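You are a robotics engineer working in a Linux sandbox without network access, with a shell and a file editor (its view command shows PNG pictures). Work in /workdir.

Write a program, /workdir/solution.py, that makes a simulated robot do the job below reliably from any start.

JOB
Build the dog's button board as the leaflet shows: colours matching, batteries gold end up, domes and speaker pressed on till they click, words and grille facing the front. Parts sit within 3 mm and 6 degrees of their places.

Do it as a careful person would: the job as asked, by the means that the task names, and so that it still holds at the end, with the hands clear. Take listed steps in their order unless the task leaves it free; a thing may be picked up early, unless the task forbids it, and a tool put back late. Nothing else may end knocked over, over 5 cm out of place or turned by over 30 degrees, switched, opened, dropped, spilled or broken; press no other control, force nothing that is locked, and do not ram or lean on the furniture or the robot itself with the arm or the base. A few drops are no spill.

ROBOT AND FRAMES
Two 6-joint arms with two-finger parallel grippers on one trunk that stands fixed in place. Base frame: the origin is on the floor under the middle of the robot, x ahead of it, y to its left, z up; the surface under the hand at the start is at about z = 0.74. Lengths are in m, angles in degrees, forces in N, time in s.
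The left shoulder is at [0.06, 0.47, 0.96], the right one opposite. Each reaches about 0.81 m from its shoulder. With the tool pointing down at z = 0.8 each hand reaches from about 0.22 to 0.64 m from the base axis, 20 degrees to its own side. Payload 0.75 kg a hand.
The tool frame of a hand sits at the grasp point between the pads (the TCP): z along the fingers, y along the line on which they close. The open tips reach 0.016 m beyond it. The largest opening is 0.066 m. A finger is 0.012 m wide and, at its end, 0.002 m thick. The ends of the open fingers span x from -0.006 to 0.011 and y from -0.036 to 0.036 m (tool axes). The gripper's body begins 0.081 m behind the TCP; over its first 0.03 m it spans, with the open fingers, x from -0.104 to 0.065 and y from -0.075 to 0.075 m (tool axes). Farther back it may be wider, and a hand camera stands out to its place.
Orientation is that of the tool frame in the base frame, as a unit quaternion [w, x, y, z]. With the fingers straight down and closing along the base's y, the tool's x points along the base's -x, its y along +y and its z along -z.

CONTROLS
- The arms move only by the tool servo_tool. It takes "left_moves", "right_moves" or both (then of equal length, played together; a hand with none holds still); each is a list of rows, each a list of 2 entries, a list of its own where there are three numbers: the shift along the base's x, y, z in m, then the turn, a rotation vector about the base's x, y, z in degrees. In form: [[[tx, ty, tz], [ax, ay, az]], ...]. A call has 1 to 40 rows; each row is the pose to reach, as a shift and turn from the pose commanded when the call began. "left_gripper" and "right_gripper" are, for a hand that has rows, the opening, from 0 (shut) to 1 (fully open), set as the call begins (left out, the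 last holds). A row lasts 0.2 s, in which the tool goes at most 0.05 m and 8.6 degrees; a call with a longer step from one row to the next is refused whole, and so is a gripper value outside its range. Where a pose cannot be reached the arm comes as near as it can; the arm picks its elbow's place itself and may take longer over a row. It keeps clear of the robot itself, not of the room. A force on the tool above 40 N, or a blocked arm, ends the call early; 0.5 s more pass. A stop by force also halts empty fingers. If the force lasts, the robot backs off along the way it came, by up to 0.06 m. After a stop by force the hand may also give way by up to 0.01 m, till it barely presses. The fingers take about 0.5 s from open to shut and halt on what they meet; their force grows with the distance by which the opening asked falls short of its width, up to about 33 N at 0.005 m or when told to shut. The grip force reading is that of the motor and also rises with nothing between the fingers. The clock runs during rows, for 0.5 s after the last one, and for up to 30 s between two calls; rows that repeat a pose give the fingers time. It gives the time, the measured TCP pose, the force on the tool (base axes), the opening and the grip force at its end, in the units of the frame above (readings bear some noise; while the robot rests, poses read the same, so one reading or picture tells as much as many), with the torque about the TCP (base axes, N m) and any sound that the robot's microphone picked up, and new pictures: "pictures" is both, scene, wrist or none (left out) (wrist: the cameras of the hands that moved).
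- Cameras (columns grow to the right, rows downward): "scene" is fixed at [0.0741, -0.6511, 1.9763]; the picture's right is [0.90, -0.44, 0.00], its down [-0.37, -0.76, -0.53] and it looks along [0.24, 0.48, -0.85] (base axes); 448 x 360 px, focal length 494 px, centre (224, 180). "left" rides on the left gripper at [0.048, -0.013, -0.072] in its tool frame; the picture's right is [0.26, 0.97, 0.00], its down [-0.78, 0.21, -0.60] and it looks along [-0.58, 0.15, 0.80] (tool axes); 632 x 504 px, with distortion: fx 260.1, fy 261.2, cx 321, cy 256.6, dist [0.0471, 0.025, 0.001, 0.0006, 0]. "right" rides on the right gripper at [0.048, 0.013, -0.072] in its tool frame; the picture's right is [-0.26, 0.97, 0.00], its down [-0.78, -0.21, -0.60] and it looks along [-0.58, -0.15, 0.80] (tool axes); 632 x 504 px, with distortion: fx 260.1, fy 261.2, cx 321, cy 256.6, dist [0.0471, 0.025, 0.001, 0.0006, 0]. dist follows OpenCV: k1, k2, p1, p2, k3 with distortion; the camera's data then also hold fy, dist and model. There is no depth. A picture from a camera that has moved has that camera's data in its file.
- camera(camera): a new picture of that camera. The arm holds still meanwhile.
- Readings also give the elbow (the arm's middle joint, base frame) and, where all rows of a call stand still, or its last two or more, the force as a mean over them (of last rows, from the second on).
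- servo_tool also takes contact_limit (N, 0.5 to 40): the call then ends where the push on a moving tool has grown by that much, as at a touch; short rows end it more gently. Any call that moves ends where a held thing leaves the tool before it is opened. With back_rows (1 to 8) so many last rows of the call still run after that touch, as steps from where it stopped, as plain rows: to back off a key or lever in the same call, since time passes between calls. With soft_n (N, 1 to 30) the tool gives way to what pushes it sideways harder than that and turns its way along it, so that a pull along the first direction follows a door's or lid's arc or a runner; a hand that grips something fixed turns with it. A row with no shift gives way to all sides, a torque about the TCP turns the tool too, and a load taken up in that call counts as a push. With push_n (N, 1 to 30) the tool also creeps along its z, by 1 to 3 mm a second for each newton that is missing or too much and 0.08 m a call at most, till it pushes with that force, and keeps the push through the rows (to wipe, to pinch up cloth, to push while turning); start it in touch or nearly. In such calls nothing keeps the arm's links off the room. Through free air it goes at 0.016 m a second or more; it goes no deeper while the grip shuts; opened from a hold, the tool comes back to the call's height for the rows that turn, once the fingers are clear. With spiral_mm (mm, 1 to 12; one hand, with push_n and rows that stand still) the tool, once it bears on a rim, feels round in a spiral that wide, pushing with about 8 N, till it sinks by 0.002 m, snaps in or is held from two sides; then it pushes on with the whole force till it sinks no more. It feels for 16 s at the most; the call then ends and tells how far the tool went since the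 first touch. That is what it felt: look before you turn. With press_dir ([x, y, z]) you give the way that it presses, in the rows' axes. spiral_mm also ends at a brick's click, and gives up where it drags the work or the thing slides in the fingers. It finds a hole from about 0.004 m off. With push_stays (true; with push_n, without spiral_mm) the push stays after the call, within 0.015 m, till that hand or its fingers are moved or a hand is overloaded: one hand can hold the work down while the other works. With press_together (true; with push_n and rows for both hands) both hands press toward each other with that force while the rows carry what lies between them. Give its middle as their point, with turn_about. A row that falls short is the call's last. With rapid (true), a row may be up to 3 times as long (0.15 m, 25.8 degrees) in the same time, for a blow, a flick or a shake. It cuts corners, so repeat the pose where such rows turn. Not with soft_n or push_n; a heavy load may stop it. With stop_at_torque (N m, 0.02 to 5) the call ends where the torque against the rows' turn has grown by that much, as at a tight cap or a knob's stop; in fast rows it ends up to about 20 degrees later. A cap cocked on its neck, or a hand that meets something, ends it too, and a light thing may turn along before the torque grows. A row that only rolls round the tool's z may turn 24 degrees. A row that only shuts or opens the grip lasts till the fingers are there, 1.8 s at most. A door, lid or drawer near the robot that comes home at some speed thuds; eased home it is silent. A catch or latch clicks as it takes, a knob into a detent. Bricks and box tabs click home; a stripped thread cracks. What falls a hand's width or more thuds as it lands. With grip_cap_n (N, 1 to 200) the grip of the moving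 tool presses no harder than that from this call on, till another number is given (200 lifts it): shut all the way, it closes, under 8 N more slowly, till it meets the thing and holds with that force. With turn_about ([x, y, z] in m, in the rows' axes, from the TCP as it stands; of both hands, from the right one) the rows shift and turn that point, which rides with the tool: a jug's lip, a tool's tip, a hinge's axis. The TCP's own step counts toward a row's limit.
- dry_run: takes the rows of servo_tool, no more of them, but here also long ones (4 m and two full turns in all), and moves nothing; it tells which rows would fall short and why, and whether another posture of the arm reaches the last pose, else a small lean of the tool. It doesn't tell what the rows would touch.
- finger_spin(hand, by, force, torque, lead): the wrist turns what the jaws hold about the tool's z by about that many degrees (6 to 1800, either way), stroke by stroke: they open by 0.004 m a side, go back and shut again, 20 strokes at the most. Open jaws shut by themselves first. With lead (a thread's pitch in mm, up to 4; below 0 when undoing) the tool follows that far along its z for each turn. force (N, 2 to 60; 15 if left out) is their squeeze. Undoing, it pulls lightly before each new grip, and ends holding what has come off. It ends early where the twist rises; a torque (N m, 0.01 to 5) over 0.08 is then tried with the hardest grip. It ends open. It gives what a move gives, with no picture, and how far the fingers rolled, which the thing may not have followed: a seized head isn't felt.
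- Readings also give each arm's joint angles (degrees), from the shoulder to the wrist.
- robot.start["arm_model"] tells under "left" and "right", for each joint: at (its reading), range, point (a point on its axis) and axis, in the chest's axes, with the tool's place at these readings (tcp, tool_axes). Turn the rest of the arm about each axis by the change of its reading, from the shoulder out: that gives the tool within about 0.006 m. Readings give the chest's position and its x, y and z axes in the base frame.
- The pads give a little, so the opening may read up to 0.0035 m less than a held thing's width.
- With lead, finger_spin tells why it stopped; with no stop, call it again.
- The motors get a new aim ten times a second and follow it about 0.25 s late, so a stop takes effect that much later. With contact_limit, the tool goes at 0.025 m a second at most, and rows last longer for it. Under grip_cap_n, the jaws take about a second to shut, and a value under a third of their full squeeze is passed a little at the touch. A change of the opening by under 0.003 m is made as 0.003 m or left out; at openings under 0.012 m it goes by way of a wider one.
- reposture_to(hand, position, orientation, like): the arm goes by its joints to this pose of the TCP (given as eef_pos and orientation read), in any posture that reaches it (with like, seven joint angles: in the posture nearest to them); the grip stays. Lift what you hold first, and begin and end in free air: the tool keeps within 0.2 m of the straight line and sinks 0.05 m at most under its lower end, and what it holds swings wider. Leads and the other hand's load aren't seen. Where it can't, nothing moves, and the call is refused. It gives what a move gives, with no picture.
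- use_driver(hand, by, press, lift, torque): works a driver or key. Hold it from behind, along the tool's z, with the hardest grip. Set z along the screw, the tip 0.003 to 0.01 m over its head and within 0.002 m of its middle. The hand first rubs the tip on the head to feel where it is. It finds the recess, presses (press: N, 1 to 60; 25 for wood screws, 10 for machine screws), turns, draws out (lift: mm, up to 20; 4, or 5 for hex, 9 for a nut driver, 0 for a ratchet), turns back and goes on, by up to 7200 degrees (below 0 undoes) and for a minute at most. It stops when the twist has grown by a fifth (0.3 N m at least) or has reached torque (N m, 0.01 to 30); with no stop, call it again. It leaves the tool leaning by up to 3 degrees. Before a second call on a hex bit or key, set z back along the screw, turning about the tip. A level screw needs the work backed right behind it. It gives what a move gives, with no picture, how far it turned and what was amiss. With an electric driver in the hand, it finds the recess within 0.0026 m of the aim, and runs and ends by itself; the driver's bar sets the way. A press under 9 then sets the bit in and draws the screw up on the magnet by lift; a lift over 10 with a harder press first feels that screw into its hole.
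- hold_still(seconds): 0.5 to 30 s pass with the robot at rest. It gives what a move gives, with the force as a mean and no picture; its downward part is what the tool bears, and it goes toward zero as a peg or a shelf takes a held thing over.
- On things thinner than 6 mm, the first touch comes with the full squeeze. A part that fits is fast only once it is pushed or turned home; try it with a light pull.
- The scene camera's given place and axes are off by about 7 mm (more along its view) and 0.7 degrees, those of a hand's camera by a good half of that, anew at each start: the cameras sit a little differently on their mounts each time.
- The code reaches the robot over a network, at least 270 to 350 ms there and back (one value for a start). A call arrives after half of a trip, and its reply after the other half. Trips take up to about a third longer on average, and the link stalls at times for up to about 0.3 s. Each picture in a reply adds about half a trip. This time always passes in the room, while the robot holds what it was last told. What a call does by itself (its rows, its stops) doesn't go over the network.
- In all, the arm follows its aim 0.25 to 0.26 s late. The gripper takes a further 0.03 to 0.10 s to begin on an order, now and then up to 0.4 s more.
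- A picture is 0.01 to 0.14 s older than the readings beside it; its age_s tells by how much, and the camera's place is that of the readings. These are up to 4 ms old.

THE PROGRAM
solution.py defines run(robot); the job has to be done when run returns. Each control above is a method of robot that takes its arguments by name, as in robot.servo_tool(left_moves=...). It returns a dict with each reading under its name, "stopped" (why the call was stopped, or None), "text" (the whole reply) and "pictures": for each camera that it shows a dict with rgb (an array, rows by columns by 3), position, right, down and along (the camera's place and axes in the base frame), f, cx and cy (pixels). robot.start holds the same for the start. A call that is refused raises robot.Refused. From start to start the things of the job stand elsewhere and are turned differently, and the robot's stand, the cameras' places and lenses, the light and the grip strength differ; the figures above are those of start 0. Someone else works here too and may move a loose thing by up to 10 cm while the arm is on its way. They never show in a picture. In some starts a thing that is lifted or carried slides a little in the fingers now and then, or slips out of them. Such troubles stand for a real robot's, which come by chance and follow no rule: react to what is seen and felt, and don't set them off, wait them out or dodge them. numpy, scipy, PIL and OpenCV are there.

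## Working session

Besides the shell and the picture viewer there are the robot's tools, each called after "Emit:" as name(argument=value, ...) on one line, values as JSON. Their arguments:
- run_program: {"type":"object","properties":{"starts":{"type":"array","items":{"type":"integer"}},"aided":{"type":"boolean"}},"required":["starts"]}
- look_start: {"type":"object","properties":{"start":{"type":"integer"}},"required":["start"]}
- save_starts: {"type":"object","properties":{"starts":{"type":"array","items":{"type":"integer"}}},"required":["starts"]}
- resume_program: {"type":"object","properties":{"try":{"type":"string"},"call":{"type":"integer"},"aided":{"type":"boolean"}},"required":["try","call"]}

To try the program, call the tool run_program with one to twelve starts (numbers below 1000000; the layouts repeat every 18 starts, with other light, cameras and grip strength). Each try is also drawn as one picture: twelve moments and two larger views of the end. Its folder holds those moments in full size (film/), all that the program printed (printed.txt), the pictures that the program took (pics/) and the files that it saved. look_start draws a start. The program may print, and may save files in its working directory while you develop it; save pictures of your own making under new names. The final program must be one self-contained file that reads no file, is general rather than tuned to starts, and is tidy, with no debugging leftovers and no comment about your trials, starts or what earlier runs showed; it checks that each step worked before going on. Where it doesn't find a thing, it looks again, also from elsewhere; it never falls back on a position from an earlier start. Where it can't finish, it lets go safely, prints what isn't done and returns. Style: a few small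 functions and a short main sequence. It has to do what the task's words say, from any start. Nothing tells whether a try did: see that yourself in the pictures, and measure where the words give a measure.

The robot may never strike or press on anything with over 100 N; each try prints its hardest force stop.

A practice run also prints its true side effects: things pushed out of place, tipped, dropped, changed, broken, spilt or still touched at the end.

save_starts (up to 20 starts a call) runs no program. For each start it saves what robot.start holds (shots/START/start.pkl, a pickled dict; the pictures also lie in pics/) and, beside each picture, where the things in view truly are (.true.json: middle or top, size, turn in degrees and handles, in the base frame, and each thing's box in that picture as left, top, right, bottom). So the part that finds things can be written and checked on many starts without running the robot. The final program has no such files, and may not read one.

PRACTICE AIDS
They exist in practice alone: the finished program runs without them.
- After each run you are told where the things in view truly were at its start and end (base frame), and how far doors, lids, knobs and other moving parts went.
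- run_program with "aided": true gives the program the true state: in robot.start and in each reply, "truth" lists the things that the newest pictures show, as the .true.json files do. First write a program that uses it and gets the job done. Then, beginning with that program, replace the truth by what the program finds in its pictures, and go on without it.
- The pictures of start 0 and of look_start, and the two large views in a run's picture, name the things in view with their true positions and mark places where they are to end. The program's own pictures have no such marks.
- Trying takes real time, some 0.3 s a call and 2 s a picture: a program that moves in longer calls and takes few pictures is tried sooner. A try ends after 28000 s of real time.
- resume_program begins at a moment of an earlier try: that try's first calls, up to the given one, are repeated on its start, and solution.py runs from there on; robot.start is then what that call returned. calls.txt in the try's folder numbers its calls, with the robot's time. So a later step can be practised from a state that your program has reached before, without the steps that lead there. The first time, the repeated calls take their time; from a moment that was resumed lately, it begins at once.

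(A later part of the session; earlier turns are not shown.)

```bash
cd /workdir && cat src/g_moves.py src/f_plan.py
```

```text
# ---------------------------------------------------------------- choosing grips

PAD = shift(-2.5, 0, -13)       # the tool, from the middle of the fingertips
GRIP_HEIGHTS = {"base": 12.5, "battery": 17.0, "dome": 10.0}
ENTRY = {"base": 7.0, "battery": 17.0, "dome": 5.0, "speaker": 7.0}     # how far a part goes in
LEANS = np.array([8, 8, 11, 11])        # the speaker goes in leaning, more so where its slot is far off
WAYS = {"base": [UPRIGHT], "dome": [UPRIGHT], "battery": [UPRIGHT, LYING],
        "speaker": [UPRIGHT, ON_END, inv(ON_END)]}


@dataclass
class Move:
    arm: Arm
    grip: np.ndarray        # the tool's pose in the part's frame
    width: float
    target: np.ndarray      # the part's pose where it is let go
    final: bool
    cost: float

    @property
    def tool(self):
        return self.target @ self.grip


def grips(kind):
    """Poses of the tool in a part's frame, and the part's width between the fingers."""
    if kind != "speaker":
        ways = [(tilt, 0) for tilt in (range(-150, 151, 5) if kind == "battery" else range(-45, 56, 5))]
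        ways += product((45, 50, 55), (7, 13) * (kind != "battery"))    # short of the middle, for far parts
        azimuth, tilt, short = np.array([(azimuth, *way) for azimuth in range(0, 360, 10) for way in ways]).T
        higher = abs(tilt) / 18 * (kind == "base")      # so that a tilted fingertip clears the board
        poses = turn(Z, azimuth) @ shift(-short, 0, GRIP_HEIGHTS[kind] + higher) @ downward(0, tilt) @ PAD
        return poses, np.full(len(poses), np.ptp(SOLIDS[kind][:, 0]))
    offset, azimuth, tilt = np.array(list(product((-30, -15, 0, 15, 30), (90, -90), range(-180, 180, 10)))).T
    across_faces = shift(0, offset, 27) @ downward(azimuth, tilt) @ PAD
    across_height = shift(0, offset, 23) @ turn(Y, 90) @ downward(azimuth, tilt) @ PAD
    return np.concatenate([across_faces, across_height]), np.repeat([28.0, 46.0], len(offset))


def jaws(width):
    """How far to open for a part of this width."""
    return min(width + 14, OPEN)


def effort(arm, terrain, tools, width):
    """How awkward each pose of the tool is for an arm; inf where it is out of reach or touches."""
    q, costs = arm.joints(tools, SPARE), np.full(len(tools), np.inf)
    reachable = np.flatnonzero(~np.isnan(q[:, 0]))
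    above = arm.joints(arm.raised(tools[reachable], HOVER + 10), SPARE / 2)
    reachable = reachable[abs(above - q[reachable]).max(1) < 30]
    for k in np.array_split(reachable, 1 + len(reachable) // 2000):
        palm = terrain.room(tools[k], PALM)
        k, palm = k[palm >= 5], palm[palm >= 5]
        tips = terrain.room(tools[k], np.vstack(fingers(jaws(width))), headroom=0.5)
        stretch = np.maximum(48 - q[k, 2], 0) / 10 + np.maximum(q[k, 1] - 65.5, 0)
        lean = 3 * (1 + tools[k, 2, 2])
        cramp = np.where(tips >= 2, 8 / (palm + 3) + 6 / (tips + 3), np.inf)
        doubt = sum(3 * weight * (norm((tools[k] - tool) * [50, 50, 50, 1], axis=(1, 2)) < 25 * weight)
                    for tool, weight in arm.failed)
        costs[k] = stretch + lean + cramp + doubt + abs(q[k, 5]) / 300
    return costs


def efforts(arms, terrain, kind, places, poses, widths):
    """The effort for each place of a part, each arm and each grip."""
    costs = np.full((len(places), len(arms), len(poses)), np.inf, np.float32)
    roll = 0.42 if kind == "speaker" else 0.32
    for first, width in product(range(0, len(places), 72), set(widths)):
        upwards = np.einsum("pi,gij->pgj", places[first:first + 72, 2, :3], poses[:, :3, :3])
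        p, g = np.nonzero((upwards[..., Z] < -0.45) & (abs(upwards[..., Y]) < roll) & (widths == width))
        tools = places[first + p] @ poses[g]
        keys = (tools.reshape(-1, 16) @ np.sqrt(np.arange(2, 18))).round(6)
        _, distinct, same = np.unique(keys, return_index=True, return_inverse=True)
        for a, arm in enumerate(arms):
            costs[first + p, a, g] = effort(arm, terrain, tools[distinct], width)[same]
    pads = (poses @ inv(PAD))[:, :3, 3]
    costs += norm(pads[:, :2], axis=1) / (100 if kind == "speaker" else 4) + (pads[:, Z].max() - pads[:, Z]) / 20
    return costs


def free_spots(bare, heights, size, arms):
    """Places with room for a part: many between the arms, and a few nearer to each."""
    room = CELL * cv2.distanceTransform(np.uint8(bare & (heights <= TABLE)), cv2.DIST_L2, 5)
    reach = np.array([norm(GRID - arm.shoulder[:2], axis=-1) for arm in arms])
    spots = []
    for distance in [reach.max(0)] * 14 + [abs(reach[0] - 480), abs(reach[1] - 480)] * 3:
        merit = np.where(room > size + 4, 2 * np.minimum(room, size + 14) - distance, -np.inf)
        if merit.max() > -np.inf:
            spots.append(GRID.reshape(-1, 2)[merit.argmax()])
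            room[norm(GRID - spots[-1], axis=-1) < 22] = 0
    return spots


def rests(bench, thing, terrain):
    """Poses in which a part could be set down on the table to be gripped anew."""
    size, step = (48, 20) if thing.kind == "speaker" else (RADIUS[thing.kind] + 2, 10)
    ways = WAYS[thing.kind][:1 if thing.upright else None]
    spots = free_spots(bench.bare, terrain.heights, size, bench.arms)
    return np.array([resting(thing.kind, way, *spot, yaw)
                     for way, spot, yaw in product(ways, spots, range(0, 360, step))])


def first_grips(bench, thing, terrain, holding):
    """A part's grips, their widths, and the effort for each arm to take it by them now."""
    poses, widths = grips(thing.kind)
    if holding:
        costs = np.full((len(bench.arms), len(poses) + 1), np.inf, np.float32)
        costs[bench.arms.index(holding.arm), -1] = 0
        return np.r_[poses, [holding.grip]], np.r_[widths, holding.width], costs
    return poses, widths, efforts(bench.arms, terrain, thing.kind, thing.pose[None], poses, widths)[0]


def corner_first(seat):
    """Poses of the speaker with one front corner lowest, and a little inside the slot's corner."""
    side = np.resize([1, -1], len(LEANS))
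    return seat @ shift(-12, 43 * side) @ turn(Y, -LEANS) @ turn(X, -3 * side) @ shift(14, -45 * side)


def plan(bench, thing, holding=None):
    """The next move on a part's cheapest way to a seat, by way of the table if need be."""
    terrain, seats, leans = bench.terrain(thing), bench.board.seats(thing), np.zeros(1)
    if thing.kind == "speaker":
        seats, leans = corner_first(seats), LEANS - LEANS[0]
    poses, widths, taking = first_grips(bench, thing, terrain, holding)
    direct = efforts(bench.arms, terrain, thing.kind, shift(z=ENTRY[thing.kind] / 2) @ seats, poses, widths)
    direct += leans[:, None, None] / 3
    places, total = seats, taking + direct + (np.inf if thing.kind == "speaker" and not thing.known else 0)
    if total.min() > 8 and len(stops := rests(bench, thing, terrain)):
        staging, onward = efforts(bench.arms, terrain, thing.kind, stops, poses, widths), direct.min(0)
        middles = apply(stops, SOLIDS[thing.kind].mean(0, keepdims=True))[:, None]
        detour = 3 + sum(3 * (norm((middles - used)[..., :2], axis=-1) < 15) for used in bench.stops)
        for _ in range(3):
            via = staging + np.float32(detour) + (staging + onward).min((1, 2), keepdims=True)
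            onward = np.minimum(onward, via.min(0))
        places, total = np.concatenate([seats, stops]), np.concatenate([np.float32(total), taking + via])
    p, a, g = np.unravel_index(total.argmin(), total.shape)
    return Move(bench.arms[a], poses[g], widths[g], places[p], p < len(seats), total[p, a, g])


# ---------------------------------------------------------------- room to move

MARGINS = (0, 2, 5, 9, 14)
NEXT_TABLE = TABLE + 170        # the height that is kept past the table's right end, where a higher one stands
TRAY = np.ones((round(30 / CELL), round(242 / CELL)))
PALM = np.vstack([block((-35, 20), (-75, 75), (-73, -97), 15), block((38, 65), (-26, 26), (-70, -95), 14),
                  block((-104, -60), (-22, 22), (-88, -135), 15), block((-38, 38), (-38, 38), (-100, -230), 26)])


def hand(opening):
    return np.vstack([*fingers(opening), PALM])


def raise_to(heights, points):
    """Enter a convex body into a height map."""
    hull = cv2.convexHull(np.round((points[:, 1::-1] - GRID[0, 0, ::-1]) / CELL).astype(np.int32))
    inside = cv2.fillConvexPoly(np.zeros(heights.shape, np.uint8), hull, 1) > 0
    heights[inside] = np.maximum(heights[inside], points[:, 2].max())


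def fixtures(leaflet):
    """Heights of the table, the robot's stand and the leaflet that leans behind the board."""
    local = (GRID - leaflet[:2, 3]) @ leaflet[:2, :2]
    heights = TABLE + np.clip(1.6 * (local[..., 0] + 5), 0, 330) * (abs(local[..., 1]) < 212)
    heights[GRID[..., 0] < 178] = 836
    heights[np.hypot(GRID[..., 0] - 60, abs(GRID[..., 1]) - 470) < 110] = 1000
    return heights


def find_leaflet(shots, board):
    """The pose of the leaflet's foot in the board's frame, from its white edge."""
    xs, ys = np.arange(104, 220), np.arange(-300, 301, 4)
    points = apply(board, np.array(list(product(xs, ys, [0]))))
    light = average(shots, [tint(shot.rgb, "white") for shot in shots], points).reshape(len(xs), -1)
    rise = np.maximum(np.nan_to_num(1 - light[:-4] / light[4:]), 0)
    lines = list(product(range(len(rise)), np.arange(-8, 8, 0.25)))
    rows = np.clip([np.round(row - np.radians(yaw) * ys) for row, yaw in lines], 0, len(rise) - 1)
    cover = cv2.blur(rise[np.int32(rows), range(len(ys))], (105, 1), borderType=cv2.BORDER_CONSTANT)
    line, middle = np.unravel_index(cover.argmax(), cover.shape)
    if cover.max() < 0.15:
        raise Trouble("the leaflet was not found")
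    return shift(xs[2 + lines[line][0]]) @ turn(Z, lines[line][1]) @ shift(y=ys[middle])


def tray_cells(shown):
    """All the cells that the battery tray may cover, given those in which it shows."""
    cover = cv2.boxFilter(np.float32(shown), -1, TRAY.shape[::-1], borderType=cv2.BORDER_CONSTANT)
    return cv2.dilate(np.uint8(cover > 0.98 * cover.max()), TRAY) > 0


def find_clutter(shots, board, leaflet, things):
    """Where the table is bare, and the heights of what stands on it besides the parts."""
    greys, colours = [], []
    for shot in shots:
        light, coloured = shot.rgb.max(-1), np.ptp(shot.rgb, axis=-1) > 0.27 * shot.rgb.max(-1)
        odd, coloured = np.uint8(coloured | (light < 0.6) | (light > WHITE)), np.uint8(coloured)
        for thing, mask in product(things, (odd, coloured)):
            shot.blank(mask, 1.15 * (thing.solid - thing.middle) + thing.middle)
        shot.blank(coloured, apply(board, BOARD))
        greys.append(1 - odd)
        colours.append(coloured)
    cells, heights = level_cells(TABLE), fixtures(leaflet)
    raise_to(heights, apply(board, BOARD))
    grey = average(shots, greys, cells)
    bare = cv2.medianBlur(np.uint8(grey > 0.4), 5) > 0
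    from_board = GRID - board[:2, 3]
    rows = (bare * (abs(from_board[..., Y]) < 300)).sum(1) * CELL
    edge = GRID[(rows < 120) & (from_board[:, 0, X] < -150), 0, X].max(initial=0)       # the table's front
    table = (GRID[..., X] > edge + 16) & (heights == TABLE)
    bare &= ~tray_cells(~bare & table & (from_board[..., X] < -100) & (abs(from_board[..., Y]) < 250))
    solid = ~bare & table
    clutter = TABLE + solid * np.where(np.isnan(grey), 120, 7)
    for height in range(12, 130, 12):
        solid[solid] = average(shots, colours, cells[solid] + [0, 0, height]) > 0.7
        body = cv2.morphologyEx(np.uint8(solid), cv2.MORPH_OPEN, None)
        clutter = np.maximum(clutter, cv2.dilate(body, None, iterations=height // 30) * (TABLE + height + 12))
    patches = cv2.connectedComponents(np.uint8(bare & (GRID[..., X] > edge + 4) & (heights == TABLE)), None, 4)[1]
    bare = np.isin(patches, patches[(norm(from_board, axis=-1) < 250) & (patches > 0)])
    end = np.median(GRID[0, bare[bare.any(1)].argmax(1), Y])
    clutter[GRID[..., Y] < end - 24] = NEXT_TABLE
    return bare, clutter


class Terrain:
    """A height map that tells how much room the hand has."""

    def __init__(self, heights):
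        self.heights = heights
        sizes = [1 + 2 * round(margin / CELL) for margin in MARGINS]
        self.levels = [cv2.dilate(np.float32(heights), cv2.getStructuringElement(cv2.MORPH_ELLIPSE, (s, s))).ravel()
                       for s in sizes]

    def room(self, poses, points, headroom=np.inf):
        """The widest margin that points of the tool keep at each pose; -1 where they touch."""
        world = apply(poses.astype(np.float32), points.astype(np.float32))
        i, j = (np.clip(((world[..., k] - GRID[0, 0, k]) / CELL + 0.5).astype(int), 0, GRID.shape[k] - 1)
                for k in (X, Y))
        cells, room = i * GRID.shape[1] + j, np.full(poses.shape[:-2], -1.0)
        for margin, level in zip(MARGINS, self.levels):
            room[(world[..., 2] > level[cells] + np.minimum(margin, headroom)).all(-1)] = margin
        return room


def route(arm, terrain, end, points):
    """The lowest clear way to a pose: up, across above any part that may have been moved, and down."""
    start = arm.tool()
    halfway = arm.path(start, end, 10)
    halfway = halfway[len(halfway) // 2]
    for margin in (14, 5):
        for height, back in sorted(product((0, 15, 30, 50, 75, 105, 140, 190), (0, 70, 150)), key=sum):
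            level = min(start[2, 3], end[2, 3]) + height
            stops = [arm.raised(pose, max(level - pose[2, 3], 0), b)
                     for pose, b in ((start, 0), (halfway, back), (end, 0))]
            way = np.concatenate([arm.path(*stops[:2], 12), arm.path(*stops[1:], 12)])
            smooth = abs(np.diff(arm.joints(way), axis=0)).max() < 30
            above = apply(way, points)[..., Z].min() > TABLE + 36 + margin
            if smooth and above and terrain.room(way, points).min() >= margin:
                return stops + [end]
    raise Trouble("there is no clear way to a place")


def lookout(arm, terrain, target, distance, azimuth, tilt, ray):
    """A clear pose, near the one asked for, whose camera has the target at `ray` degrees from the fingers."""
    options = np.array(list(product((1, 1.2, 1.45), range(-60, 61, 15), range(-10, 41, 5), (0, 15, 28))))
    scale, more_swing, more_tilt, more_ray = options.T
    sight = turn(Y, -np.minimum(ray + more_ray, 40))[:, :3, 2] * (distance * scale)[:, None]
    poses = (shift(*target) @ downward(azimuth + more_swing, tilt + more_tilt)
             @ shift(*(np.array([-48, 0, 72]) - sight).T))
    cost = 60 * (scale - 1) + abs(more_swing) / 2 + abs(more_tilt) + more_ray / 2
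    reachable = ~np.isnan(arm.joints(poses, SPARE)[:, 0])
    poses, cost = poses[reachable], cost[reachable]
    clear = terrain.room(poses, hand(OPEN)) >= 14
    if not clear.any():
        raise Trouble("there is no place to look from")
    return poses[clear][cost[clear].argmin()]
```

```bash
cd /workdir && cat src/b_arm.py src/dev_log.py; ls runs/042_start130/pics | grep png | sort -n | tail -30 | tr '\n' ' '; sed -n 925,1012p runs/042_start130/calls.txt | tr '\n' ';'
```

```text
# ---------------------------------------------------------------- the arms

UPPER_ARM, FOREARM, HAND, REACH = (60.0, 0.0, 300.0), 300.0, 199.7, 598.5
LOWEST, HIGHEST = np.array([[-173, -102, 22, -173, 4, -173], [173, 70, 173, 173, 124, 173]])
SPARE = np.array([3, 1.2, 10, 8, 8, 13])            # what a planned pose leaves of a joint's range
PLAY = np.array([0.12, 1.0, 0.3, 0.1, 0.15, 0.1])   # a joint rests this far short of its command
SAG = 0.0025                                        # the shoulder sinks this much per mm of reach
STIFFNESS = np.array([43, 265, 227, 30, 100, 10])   # N m per radian
OPEN, HOVER = 66.0, 45.0


class Arm:
    """One arm. Its joint angles q are as read; `errors` turns them into true poses."""

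    def __init__(self, robot, side):
        self.robot, self.side = robot, side
        self.shoulder = np.array([60.0, 470.0 if side == "left" else -470.0, 960.0])
        self.errors = np.zeros(18)      # six each for the joints, the camera's mount and the stand
        self.clicks = 0
        self.failed = []                # the tool's poses at grips that came to nothing, and their weights
        self.read(robot.start)
        self.command, self.leads = self.forward(self.q), np.zeros(6)

    def forward(self, q):
        q = np.moveaxis(q, -1, 0)
        return (shift(*self.shoulder) @ turn(Z, q[0]) @ turn(Y, q[1]) @ shift(*UPPER_ARM)
                @ turn(Y, q[2]) @ shift(z=FOREARM) @ turn(Z, q[3]) @ turn(Y, q[4])
                @ turn(Z, q[5]) @ shift(z=HAND))

    def inverse(self, pose):
        wrist = pose[..., :3, 3] - HAND * pose[..., :3, 2] - self.shoulder
        upper, crank = norm(UPPER_ARM), np.arctan2(UPPER_ARM[0], UPPER_ARM[2])
        cosine = ((wrist ** 2).sum(-1) - upper ** 2 - FOREARM ** 2) / (2 * upper * FOREARM)
        bend = np.arccos(np.clip(cosine, -1, 1))
        lean = np.arctan2(norm(wrist[..., :2], axis=-1), wrist[..., 2]) - crank
        lean = lean - np.arctan2(FOREARM * np.sin(bend), upper + FOREARM * np.cos(bend))
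        waist, shoulder, elbow = bearing(wrist), np.degrees(lean), np.degrees(bend + crank)
        m = turn(Y, -shoulder - elbow) @ turn(Z, -waist) @ pose
        return np.stack([waist, shoulder, elbow, bearing(m[..., :2, 2]),
                         np.degrees(np.arccos(np.clip(m[..., 2, 2], -1, 1))),
                         bearing(m[..., 2, :2] * [-1, 1])], -1)

    def joints(self, pose, spare=0):
        """Joint readings at which the tool truly has this pose; NaN where it is out of reach."""
        q = self.inverse(inv(self.stand(self.errors)) @ pose) - self.errors[:6]
        return np.where(((q > LOWEST + spare) & (q < HIGHEST - spare)).all(-1, keepdims=True), q, np.nan)

    def reach(self, pose):
        q = self.joints(pose)
        if np.isnan(q).any():
            raise Trouble("a place is out of reach")
        return q

    def stand(self, errors):
        return moved(shift(*self.shoulder), errors[12:]) @ shift(*-self.shoulder)

    def tool(self, q=None, errors=None):
        """The tool's true pose, by default as it is now."""
        errors = self.errors if errors is None else errors
        return self.stand(errors) @ self.forward((self.q if q is None else q) + errors[:6])

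    def heading(self, point):
        return bearing(point[..., :2] - self.shoulder[:2])

    def wrist(self, pose):
        """The wrist's x, y and z from the shoulder."""
        return np.moveaxis(pose[..., :3, 3] - HAND * pose[..., :3, 2] - self.shoulder - self.errors[12:15], -1, 0)

    def raised(self, pose, height, back=0.0):
        """The pose higher up, drawn towards the shoulder by back and as far as the reach demands."""
        x, y, z = self.wrist(pose)
        reach = np.maximum(norm([x, y, z], axis=0), REACH)
        limit = np.sqrt(np.maximum(reach ** 2 - (z + height) ** 2, 0))
        inward = np.minimum(np.hypot(x, y) - back, limit) / np.hypot(x, y) - 1
        return shift(x * inward, y * inward, height) @ pose

    def over(self, pose, height):
        """The pose higher up, on a slope along which neither shoulder nor elbow has to turn back."""
        (x, y, z), forearm = self.wrist(pose), np.radians(self.inverse(pose)[1:3].sum())
        slope = np.clip(0.6 * z / np.hypot(x, y) + 0.4 / np.tan(forearm), -0.2, 0.2)
        return self.raised(pose, height, slope * max(height, 0))

    def read(self, reply):
        side = self.side
        pose = shift(*1000 * np.array(reply[side + "_eef_pos"]))
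        pose[:3, :3] = Rotation.from_quat(np.roll(reply[side + "_orientation"], -1)).as_matrix()
        self.q, self.reply = self.inverse(pose), reply
        self.opening = 1000 * reply[side + "_opening"]
        self.force = np.array(reply[side + "_force"])
        self.clicks += any(sound in str(reply.get("heard")) for sound in ("snap", "click"))

    def call(self, control, **arguments):
        try:
            self.read(getattr(self.robot, control)(**arguments))
        except self.robot.Refused as reason:
            raise Trouble(f"a move was refused: {reason}") from reason

    def send(self, poses, opening=None, **options):
        """Command these poses in turn. Returns why the call was stopped, or None."""
        rows = []
        for pose in poses:
            last = rows[-1] if rows else self.command
            step = gap(last, pose)
            count = 1 + int(max(norm(step[:3]) / 46, norm(step[3:]) / 8))
            rows += [moved(last, step * (k + 1) / count) for k in range(count)]
        if opening is not None:
            options[self.side + "_gripper"] = min(opening / OPEN, 1.0)
        for first in range(0, len(rows), 40):
            batch = rows[first:first + 40]
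            steps = [gap(self.command, pose) for pose in batch]
            options[self.side + "_moves"] = [[list(s[:3] / 1000), list(s[3:])] for s in steps]
            self.call("servo_tool", **options)
            if stopped := self.reply["stopped"]:
                self.relax()
                return stopped
            self.command = batch[-1]
        return None

    def aim(self, q, last=None):
        """The command that brings the joints to q, coming from last, in spite of their sag and play."""
        if last is not None:
            self.leads = np.clip(self.leads + (q - last) / 0.15, -1, 1)
        sag = SAG * norm(self.forward(q)[:2, 3] - self.shoulder[:2]) * np.eye(6)[1]
        return self.forward(q + PLAY * self.leads - sag)

    def path(self, start, end, step=30.0):
        """Poses from start to end, with the wrist on a straight line."""
        ends = []
        for pose in (start, end):
            wrist = pose[:3, 3] - HAND * pose[:3, 2]
            upright = turn(Z, -self.heading(wrist)) @ pose @ turn(Y, 180)
            angles = Rotation.from_matrix(upright[:3, :3]).as_euler("ZYX", degrees=True)
            ends.append(np.r_[wrist, angles[0] + self.heading(wrist), -angles[1], angles[2]])
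        change = ends[1] - ends[0]
        count = 1 + int(max(norm(gap(start, end)[:3]), 5 * norm(change[3:])) / step)
        v = np.linspace(ends[0], ends[1], count + 1)[1:].T
        return shift(*v[:3]) @ downward(*v[3:]) @ shift(z=HAND)

    def move(self, *stops, step=30.0, **options):
        """Go through true tool poses."""
        self.reach(stops[-1])
        path = self.joints(np.concatenate([self.path(a, b, step) for a, b in zip((self.tool(),) + stops, stops)]))
        path = path[~np.isnan(path[:, 0])]
        stopped = self.send(map(self.aim, path, [self.q, *path]), **options)
        if stopped or norm((self.tool() - stops[-1])[:3, 3]) > 30:
            self.relax()
            raise Blocked(stopped or "an arm was held back")

    def step(self, command):
        """Go a short way by the joints. That is steadier than the servo, and makes the command known."""
        quaternion = np.roll(Rotation.from_matrix(command[:3, :3]).as_quat(), 1)
        self.call("reposture_to", hand=self.side, position=list(command[:3, 3] / 1000),
                  orientation=list(quaternion), like=list(self.reply[self.side + "_joint angles"]))
        self.command = command

    def relax(self):
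        """Stop pressing on anything."""
        self.step(self.aim(self.q))

    def creep(self, poses):
        for pose in poses:
            self.step(self.aim(self.reach(pose), self.q))

    def descend(self, goal, depth=0.0):
        """Step down the slope to a pose, then straight on by depth. Returns False if blocked.

        The wrist, which has little play, makes up for the sideways miss of each step.
        """
        if self.q[1] > self.reach(self.over(goal, 30))[1] + 0.3:        # the shoulder is too low to begin
            self.creep([self.over(goal, 42)])
        self.leads = np.clip((self.reach(goal) - self.reach(self.over(goal, 4))) / 0.06, -1, 1)
        level = (self.tool() - goal)[Z, 3]
        height, trim = min(level - 2, 30), np.zeros(3)
        for gain in chain([0.5, 0.7], repeat(0.45)):
            height -= np.clip(level + depth, 2.5, 4)
            wrist = self.over(goal, height) @ shift(z=-HAND)
            swing = np.degrees(np.cross([0, 0, 1], trim) / (HAND * goal[Z, Z]))
            self.step(self.aim(self.reach(moved(wrist, np.r_[0, 0, 0, swing]) @ shift(z=HAND))))
            level = (self.tool() - goal)[Z, 3]
            if level < 1 - depth or level > height + 7:
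                return level < 1 - depth
            trim += gain * (level > 0) * (self.over(goal, level) - self.tool())[:3, 3]

    def slide(self, x, y):
        """Shift the tool a little on its level, while the shoulder and the elbow rest."""
        light = np.eye(6)[[0, 3, 4, 5]]
        effects = np.transpose([gap(self.tool(), self.tool(self.q + joint)) for joint in light])
        weights = np.array([1, 1, 1, 0.3, 0.3, 3])
        change = np.linalg.lstsq(effects * weights[:, None], [x, y, 0, 0, 0, 0], rcond=None)[0] @ light
        self.step(self.forward(self.inverse(self.command) + change + PLAY * np.sign(change) * light.sum(0)))

    def push(self, forces):
        """Bear straight down with each force in turn until something clicks or gives way, then ease off."""
        start, clicks, floor = self.q, self.clicks, self.tool()[Z, 3] - 7
        levers = (self.forward(start + np.eye(6) / 100) - self.forward(start))[:, Z, 3] * 100
        bend = -np.degrees(np.degrees(levers / 1000) / STIFFNESS)       # of the joints, per newton
        for newtons in forces:
            stopped = self.send([self.aim(start + newtons * bend, self.q)] * 3)
            if stopped or self.clicks > clicks or self.tool()[Z, 3] < floor:
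                break
        self.relax()

    def feel(self):
        """Go straight down till the tool bears on something, then ease off."""
        self.send([self.command] * 10, push_n=10, press_dir=[0, 0, -1])
        self.relax()

    def rest(self, rows=1, **options):
        """Stand still, with the command drawn back into the joints' play so that they don't creep."""
        q = self.inverse(self.command) - PLAY * self.leads * 0.6
        self.leads = self.leads * 0.4
        return self.send([self.forward(q)] * rows, **options)




# ================= development wrapper (not part of the final program)
import pickle as _pickle, time as _time, traceback as _tb
_f = open('dbg.txt', 'w')
np.set_printoptions(precision=1, suppress=True, linewidth=220)
def dbg(*a): _f.write(' '.join(str(x) for x in a) + '\n'); _f.flush()
LOG, STATES, _B = [], [], []
class Spy:
    def __init__(s, robot): s.r = robot; s.start = robot.start; s.Refused = robot.Refused; LOG.append(('start', {}, robot.start))
    def __getattr__(s, n):
        def f(**kw):
            o = getattr(s.r, n)(**kw); c = dict(o)
            c['pictures'] = {k: {**p, 'rgb': cv2.imencode('.png', p['rgb'], [cv2.IMWRITE_PNG_COMPRESSION, 1])[1]} for k, p in (o.get('pictures') or {}).items()}
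            LOG.append((n, kw, c))
            if o.get('heard'): dbg('      heard', len(LOG) - 1, o['heard'])
            return o
        return f
def _state(b):
    return dict(k=len(LOG) - 1, arms=[{k: copy(v) for k, v in a.__dict__.items() if k not in ('robot', 'reply')} for a in b.arms], busy=[a.side for a in b.busy],
                things=[dict(t.__dict__) for t in b.things], board=b.board.pose, sockets=b.board.sockets, leaflet=b.leaflet, clicked=set(b.board.clicked))
def _truth(thing):
    for n, kw, o in LOG[::-1]:
        if o.get('pictures'):
            T = [t for t in o.get('truth') or [] if thing.kind in t['name'] and (thing.kind in ('battery', 'speaker') or thing.colour in t['name'])]
            B = [t for t in o.get('truth') or [] if t['name'] == 'button board']
            if not T: return ''
            t = min(T, key=lambda t: norm(np.array(t['centre']) * 1000 - thing.middle)); y = lambda t: [v for k, v in t.items() if 'yaw' in k or 'turn' in k]
            return f"true {np.array(t['centre']) * 1000} {y(t)} board {np.array(B[0]['centre']) * 1000 if B else ''} {y(B[0]) if B else ''}"
def _wrap(owner, name, after=None, before=None):
    old = owner[name] if isinstance(owner, dict) else getattr(owner, name)
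    def new(*a, **k):
        s = before(*a, **k) if before else None
        r = old(*a, **k)
        if after: after(s, r, *a, **k)
        return r
    owner.__setitem__(name, new) if isinstance(owner, dict) else setattr(owner, name, new)
_G, _V = globals(), [False]
def _desc(a, T):
    az = bearing(T[:3, 1]) - 90; tilt = np.degrees(np.arctan2(T[:2, 2] @ [np.cos(np.radians(az)), np.sin(np.radians(az))], -T[2, 2]))
    return f'({T[0,3]:.0f},{T[1,3]:.0f}) az{wrap(az):.0f} t{tilt:.0f} J3 {a.joints(T)[2]:.0f}'
def _adv(b, t, m):
    STATES.append(_state(b)); _V[0] = True
    dbg('##', len(LOG) - 1, t, b.board.fault(t), m.arm.side, _desc(m.arm, t.pose @ m.grip), '->', _desc(m.arm, m.target @ m.grip), 'FINAL' if m.final else 'stage', round(m.cost, 1), 'lean', np.degrees(np.arccos(min(m.target[2, 2], 1))).round(), 'cpu', round(_time.process_time()))
_wrap(_G, 'advance', lambda s, r, b, t, m: dbg('   => fitted', t.fitted, b.board.fault(t)), _adv)
_wrap(_G, 'fit', lambda s, r, t, shots, *a: _V[0] and dbg('    fit', len(LOG) - 1, 'board' if isinstance(t, Board) else t, np.round(r * 100), gap(s, t.pose)), lambda t, *a: t.pose)
_wrap(_G, 'read_word', lambda s, r, t, shots: _V[0] and dbg('    word', r, gap(s, t.pose)[5].round(1)), lambda t, *a: t.pose)
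_wrap(_G, 'read_grille', lambda s, r, t, shots: dbg('    grille', len(LOG) - 1, r, t.pose[:3, 0], t.pose[:3, 2]))
_wrap(_G, 'measure', lambda s, r, b, t, shots: dbg('    measure', len(LOG) - 1, t, r, gap(b.seat(t), t.pose), b.fault(t), _truth(t)))
_wrap(_G, 'put', lambda s, r, b, t, m, *k: dbg('    PUT' if r else '    RIM', len(LOG) - 1, t, k, turn(Z, -m.arm.heading(m.tool[:3, 3]))[:3, :3] @ gap(m.tool, m.arm.tool())[:3], gap(m.tool, m.arm.tool())[3:]))
_wrap(_G, 'carry', lambda s, r, b, t, m: r or dbg('    RECARRY', len(LOG) - 1))
_wrap(_G, 'plan', lambda s, r, b, t, holding=None: holding and dbg('    REPLAN', len(LOG) - 1, r.final, r.cost))
_wrap(_G, 'review', None, lambda b, k: dbg('  review', len(LOG) - 1, k))
_wrap(Board, 'follow', lambda s, r, b, shots: r or dbg('    BOARDLOST', len(LOG) - 1))
_C = []
def _descend(s, r, a, goal, depth=0):
    R = turn(Z, -a.heading(goal[:3, 3]))[:3, :3]
    def e(t): h = (t - goal)[2, 3]; return np.r_[(R @ (t - a.over(goal, h))[:3, 3])[:2], h]
    dbg('    descend', len(LOG) - 1, r, 'J3', a.q[2].round(), *[e(t) for t in _C[s:]], 'rot', gap(goal, a.tool())[3:], 'Fz', a.force[2], 'open', round(a.opening, 1))
_wrap(Arm, 'step', lambda s, r, a, q: _C.append(a.tool()))
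_wrap(Arm, 'descend', _descend, lambda *a: len(_C))
def _push(s, r, a, n=None, **k):
    s, first = s; h = a.heading(s[:3, 3]); R = turn(Z, -h)[:3, :3]; o = LOG[-2][2]
    dbg('    push' if n else '    FEEL', len(LOG) - 2, n or k, 'went', R @ gap(s, a.tool())[:3], gap(s, a.tool())[3:], 'Fz', [e[2][a.side + '_force'][2] for e in LOG[first:]], 'F', R @ o[a.side + '_force'], (o['stopped'] or '')[:80])
_wrap(Arm, 'slide', lambda s, r, a, x, y: dbg('    slide', len(LOG) - 1, np.r_[x, y], gap(s, a.tool()), a.force), lambda a, *x: a.tool())
_wrap(_G, 'draw_near', lambda s, r, b: dbg('## drawn', len(LOG) - 1, s[:3, 3], gap(s, b.board.pose)), lambda b: b.board.pose)
_wrap(Arm, 'push', _push, lambda a, *x, **k: (a.tool(), len(LOG)))
_wrap(Arm, 'feel', _push, lambda a, *x, **k: (a.tool(), len(LOG)))
def _upd(b, shots): _V[0] = False
_wrap(Bench, 'update', lambda s, r, b, shots: dbg('  update', len(LOG) - 1, len(shots), [sum(t.kind == k for t in b.things) for k in SOLIDS], [(str(t), t.middle, t.pose[2, 2].round(2)) for t in b.things if not t.fitted and (t.perched or not t.upright)], 'cpu', round(_time.process_time())), _upd)
_wrap(Bench, '__init__', lambda s, r, b, robot: _B.append(b))
_print = print
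def print(*a): _print(*[str(x)[:70] for x in a]); dbg('!!', len(LOG) - 1, *a, [f'{f.name}:{f.lineno}' for x in a if isinstance(x, Exception) for f in _tb.extract_tb(x.__traceback__) if f.name != 'new'])
_run = run
def run(robot):
    try: _run(Spy(robot))
    except Exception: _print('CRASH', _tb.format_exc()[-900:]); dbg('!! CRASH', _tb.format_exc())
    finally:
        b = _B[0]; STATES.append(_state(b))
        _pickle.dump((LOG, dict(states=STATES, heights=b.heights, bare=getattr(b, 'bare', None))), open('log.pkl', 'wb'))
        _print('fitted', [sum(t.kind == k and t.fitted for t in b.things) for k in SOLIDS], 'calls', len(LOG))
1132_left.png 1134_left.png 1136_left.png 1138_left.png 1141_left.png 1143_left.png 1152_left.png 1154_left.png 1156_left.png 1158_left.png 1160_left.png 1162_left.png 1170_left.png 1172_left.png 1174_left.png 1176_left.png 1178_left.png 1180_left.png 1190_left.png 1192_left.png 1194_left.png 1196_left.png 1198_left.png 1200_left.png 1208_left.png 1210_left.png 1212_left.png 1214_left.png 1216_left.png 1218_left.png 925 1468.5 s servo_tool;926 1472.5 s servo_tool;927 1474.2 s servo_tool;928 1475.4 s servo_tool;929 1476.4 s reposture_to;930 1477.4 s reposture_to;931 1478.5 s reposture_to;932 1479.5 s reposture_to;933 1481.0 s servo_tool;934 1482.8 s servo_tool;935 1486.0 s servo_tool;936 1487.7 s servo_tool;937 1490.5 s servo_tool;938 1492.1 s servo_tool;939 1494.9 s servo_tool;940 1496.5 s servo_tool;941 1499.3 s servo_tool;942 1500.9 s servo_tool;943 1506.7 s servo_tool;944 1508.3 s servo_tool;945 1512.5 s servo_tool;946 1514.2 s servo_tool;947 1515.8 s servo_tool;948 1516.9 s reposture_to;949 1517.9 s reposture_to;950 1519.0 s reposture_to;951 1520.4 s servo_tool;952 1522.2 s servo_tool;953 1527.9 s servo_tool;954 1529.5 s servo_tool;955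 1532.4 s servo_tool;956 1534.0 s servo_tool;957 1536.9 s servo_tool;958 1538.5 s servo_tool;959 1541.4 s servo_tool;960 1543.0 s servo_tool;961 1548.5 s servo_tool;962 1550.1 s servo_tool;963 1554.4 s servo_tool;964 1556.0 s servo_tool;965 1557.7 s servo_tool;966 1558.8 s reposture_to;967 1559.8 s reposture_to;968 1560.9 s reposture_to;969 1562.3 s servo_tool;970 1564.1 s servo_tool;971 1567.3 s servo_tool;972 1569.0 s servo_tool;973 1571.8 s servo_tool;974 1573.4 s servo_tool;975 1576.2 s servo_tool;976 1577.8 s servo_tool;977 1580.6 s servo_tool;978 1582.2 s servo_tool;979 1587.9 s servo_tool;980 1589.5 s servo_tool;981 1594.2 s servo_tool;982 1595.8 s servo_tool;983 1597.0 s servo_tool;984 1598.0 s reposture_to;985 1599.0 s reposture_to;986 1600.1 s reposture_to;987 1601.1 s reposture_to;988 1602.1 s reposture_to;989 1603.5 s servo_tool;990 1605.3 s servo_tool;991 1611.4 s servo_tool;992 1613.0 s servo_tool;993 1615.8 s servo_tool;994 1617.4 s servo_tool;995 1620.2 s servo_tool;996 1621.8 s servo_tool;997 1624.7 s servo_tool;998 1626.3 s servo_tool;999 1632.6 s servo_tool;1000 1634.2 s servo_tool;1001 1638.8 s servo_tool;1002 1640.5 s servo_tool;1003 1642.2 s servo_tool;1004 1643.3 s reposture_to;1005 1644.4 s reposture_to;1006 1645.4 s reposture_to;1007 1646.9 s servo_tool;1008 1648.7 s servo_tool;1009 1651.5 s servo_tool;1010 1653.1 s servo_tool;1011 1656.0 s servo_tool;1012 1657.6 s servo_tool;
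```

```bash
cd /workdir && sed -n 840,926p runs/042_start130/calls.txt | tr '\n' ';' | sed 's/servo_tool/S/g; s/reposture_to/R/g'; echo; ls runs/042_start130/pics | grep png | sort -n | awk -F_ '$1>860 && $1<1050' | tr '\n' ' '; cat runs/042_start130/pics/983_left.json; cat tmp/rv.py; ls tmp/*.py tmp/*.sh
```

```text
840 1316.5 s R;841 1317.5 s R;842 1318.6 s R;843 1319.7 s R;844 1320.7 s R;845 1321.7 s R;846 1322.8 s R;847 1323.8 s R;848 1325.2 s S;849 1326.7 s S;850 1328.1 s S;851 1329.2 s R;852 1330.2 s R;853 1331.6 s S;854 1333.5 s S;855 1334.7 s S;856 1336.3 s S;857 1339.1 s S;858 1340.7 s S;859 1345.2 s S;860 1348.7 s S;861 1350.3 s S;862 1353.9 s S;863 1357.9 s S;864 1359.5 s S;865 1362.4 s S;866 1364.0 s S;867 1367.9 s S;868 1372.3 s S;869 1373.9 s S;870 1375.6 s S;871 1376.7 s R;872 1377.7 s R;873 1378.7 s R;874 1379.8 s R;875 1380.8 s R;876 1381.8 s R;877 1382.8 s R;878 1383.9 s R;879 1385.5 s S;880 1387.0 s S;881 1388.6 s S;882 1392.0 s S;883 1393.6 s S;884 1395.0 s R;885 1396.0 s R;886 1397.1 s R;887 1398.1 s R;888 1399.2 s R;889 1400.2 s R;890 1401.2 s R;891 1402.3 s R;892 1403.3 s R;893 1404.3 s R;894 1405.3 s R;895 1406.7 s S;896 1408.2 s S;897 1409.2 s R;898 1410.2 s R;899 1411.7 s S;900 1413.5 s S;901 1414.7 s S;902 1416.3 s S;903 1419.7 s S;904 1421.3 s S;905 1423.8 s S;906 1425.4 s S;907 1428.2 s S;908 1429.8 s S;909 1432.8 s S;910 1434.5 s S;911 1437.5 s S;912 1439.1 s S;913 1440.4 s R;914 1441.8 s S;915 1443.4 s S;916 1446.0 s S;917 1447.7 s S;918 1450.5 s S;919 1452.2 s S;920 1454.9 s S;921 1456.6 s S;922 1459.4 s S;923 1461.0 s S;924 1466.9 s S;925 1468.5 s S;926 1472.5 s S;
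861_right.png 880_right.png 882_right.png 884_right.png 896_right.png 898_right.png 917_right.png 919_right.png 922_left.png 925_right.png 927_right.png 930_left.png 943_left.png 945_left.png 964_left.png 966_left.png 968_left.png 970_left.png 972_left.png 974_left.png 979_left.png 981_left.png 983_left.png 985_left.png 988_left.png 990_left.png 999_left.png 1001_left.png 1003_left.png 1005_left.png 1007_left.png 1009_left.png 1017_left.png 1019_left.png 1021_left.png 1024_left.png 1026_left.png 1028_left.png 1036_left.png 1038_left.png 1040_left.png 1042_left.png 1044_left.png 1046_left.png {"position": [0.5156, 0.1593, 0.9482], "right": [0.2788, 0.9594, -0.0436], "down": [0.6876, -0.1677, 0.7065], "along": [0.6705, -0.227, -0.7064], "f": 260.1, "cx": 321.0, "cy": 256.6, "fy": 261.2, "dist": [0.0471, 0.025, 0.001, 0.0006, 0], "model": "radial", "age_s": 0.033}"""Sheet of the review pictures (both hands over the board) of unaided runs: run:x:y ..."""
import sys, glob, json, numpy as np, cv2
from PIL import Image, ImageDraw
which = [int(v) for v in sys.argv[1].split(',')]
rows = []
for arg in sys.argv[2:]:
    run, x, y = arg.split(':'); P = np.array([float(x) - 0.021, float(y), 0.765])
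    files = sorted(glob.glob(f'runs/{run}/pics/*_*.json'), key=lambda f: int(f.split('/')[-1].split('_')[0]))
    info = []
    for f in files:
        if 'scene' in f: continue
        c = json.load(open(f)); d = P - np.array(c['position'])
        v = np.array([d @ c['right'], d @ c['down'], d @ c['along']])
        uv = np.array([c['cx'], c['cy']]) + c['f'] * v[:2] / v[2]
        over = 0.22 < np.linalg.norm(d) < 0.33 and abs(uv[0] - 321) < 90 and 80 < uv[1] < 320
        info.append((f, uv, over))
    pairs = [(a, b) for k, (a, b) in enumerate(zip(info, info[1:])) if a[2] and b[2] and 'left' in a[0] and 'right' in b[0] and k > 30]
    print(run, [(a[0].split('/')[-1][:-5], b[0].split('/')[-1][:-5]) for a, b in pairs])
    tiles = []
    for w in which:
        for f, uv, _ in pairs[w][:1] if len(which) > 1 else pairs[w]:
            im = Image.open(f[:-5] + '.png').convert('RGB').crop((int(uv[0]) - 150, int(uv[1]) - 110, int(uv[0]) + 150, int(uv[1]) + 100)).resize((510, 357), Image.LANCZOS)
            ImageDraw.Draw(im).text((3, 3), run + ' ' + f.split('/')[-1][:-5], fill='magenta')
            tiles.append(np.array(im))
    rows.append(np.hstack(tiles))
Image.fromarray(np.vstack(rows)).save('tmp/a.png')
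tmp/an1.py
tmp/an2.py
tmp/an3.py
tmp/an4.py
tmp/an5.py
tmp/an6.py
tmp/an7.py
tmp/an8.py
tmp/an9.py
tmp/bn1.py
tmp/bn2.py
tmp/bn3.py
tmp/bt.py
tmp/bt2.py
tmp/bt3.py
tmp/cm.py
tmp/d.sh
tmp/dr.py
tmp/dr2.py
tmp/e1.py
tmp/e2.py
tmp/e3.py
tmp/e4.py
tmp/e5.py
tmp/e6.py
tmp/ed.py
tmp/exlib.py
tmp/hm.py
tmp/kin.py
tmp/lg.py
tmp/lp.py
tmp/mc.py
tmp/ms.py
tmp/off.py
tmp/ov.py
tmp/rp.py
tmp/rv.py
tmp/sm.sh
tmp/solution_12of12.py
tmp/sv.py
tmp/t1.py
tmp/t10.py
tmp/t11.py
tmp/t12.py
tmp/t13.py
tmp/t14.py
tmp/t15.py
tmp/t16.py
tmp/t17.py
tmp/t18.py
tmp/t2.py
tmp/t20.py
tmp/t21.py
tmp/t22.py
tmp/t23.py
tmp/t24.py
tmp/t25.py
tmp/t26.py
tmp/t27.py
tmp/t28.py
tmp/t29.py
tmp/t3.py
tmp/t30.py
tmp/t31.py
tmp/t32.py
tmp/t33.py
tmp/t34.py
tmp/t35.py
tmp/t36.py
tmp/t37.py
tmp/t38.py
tmp/t39.py
tmp/t4.py
tmp/t40.py
tmp/t41.py
tmp/t5.py
tmp/t6.py
tmp/t7.py
tmp/t8.py
tmp/t9.py
tmp/up.py
tmp/v.py
tmp/vis.py
tmp/wb.py
tmp/wb2.py
tmp/wb3.py
tmp/wl.py
tmp/z1.py
tmp/z10.py
tmp/z11.py
tmp/z12.py
tmp/z13.py
tmp/z2.py
tmp/z3.py
tmp/z4.py
tmp/z5.py
tmp/z6.py
tmp/z7.py
tmp/z8.py
tmp/z9.py
```

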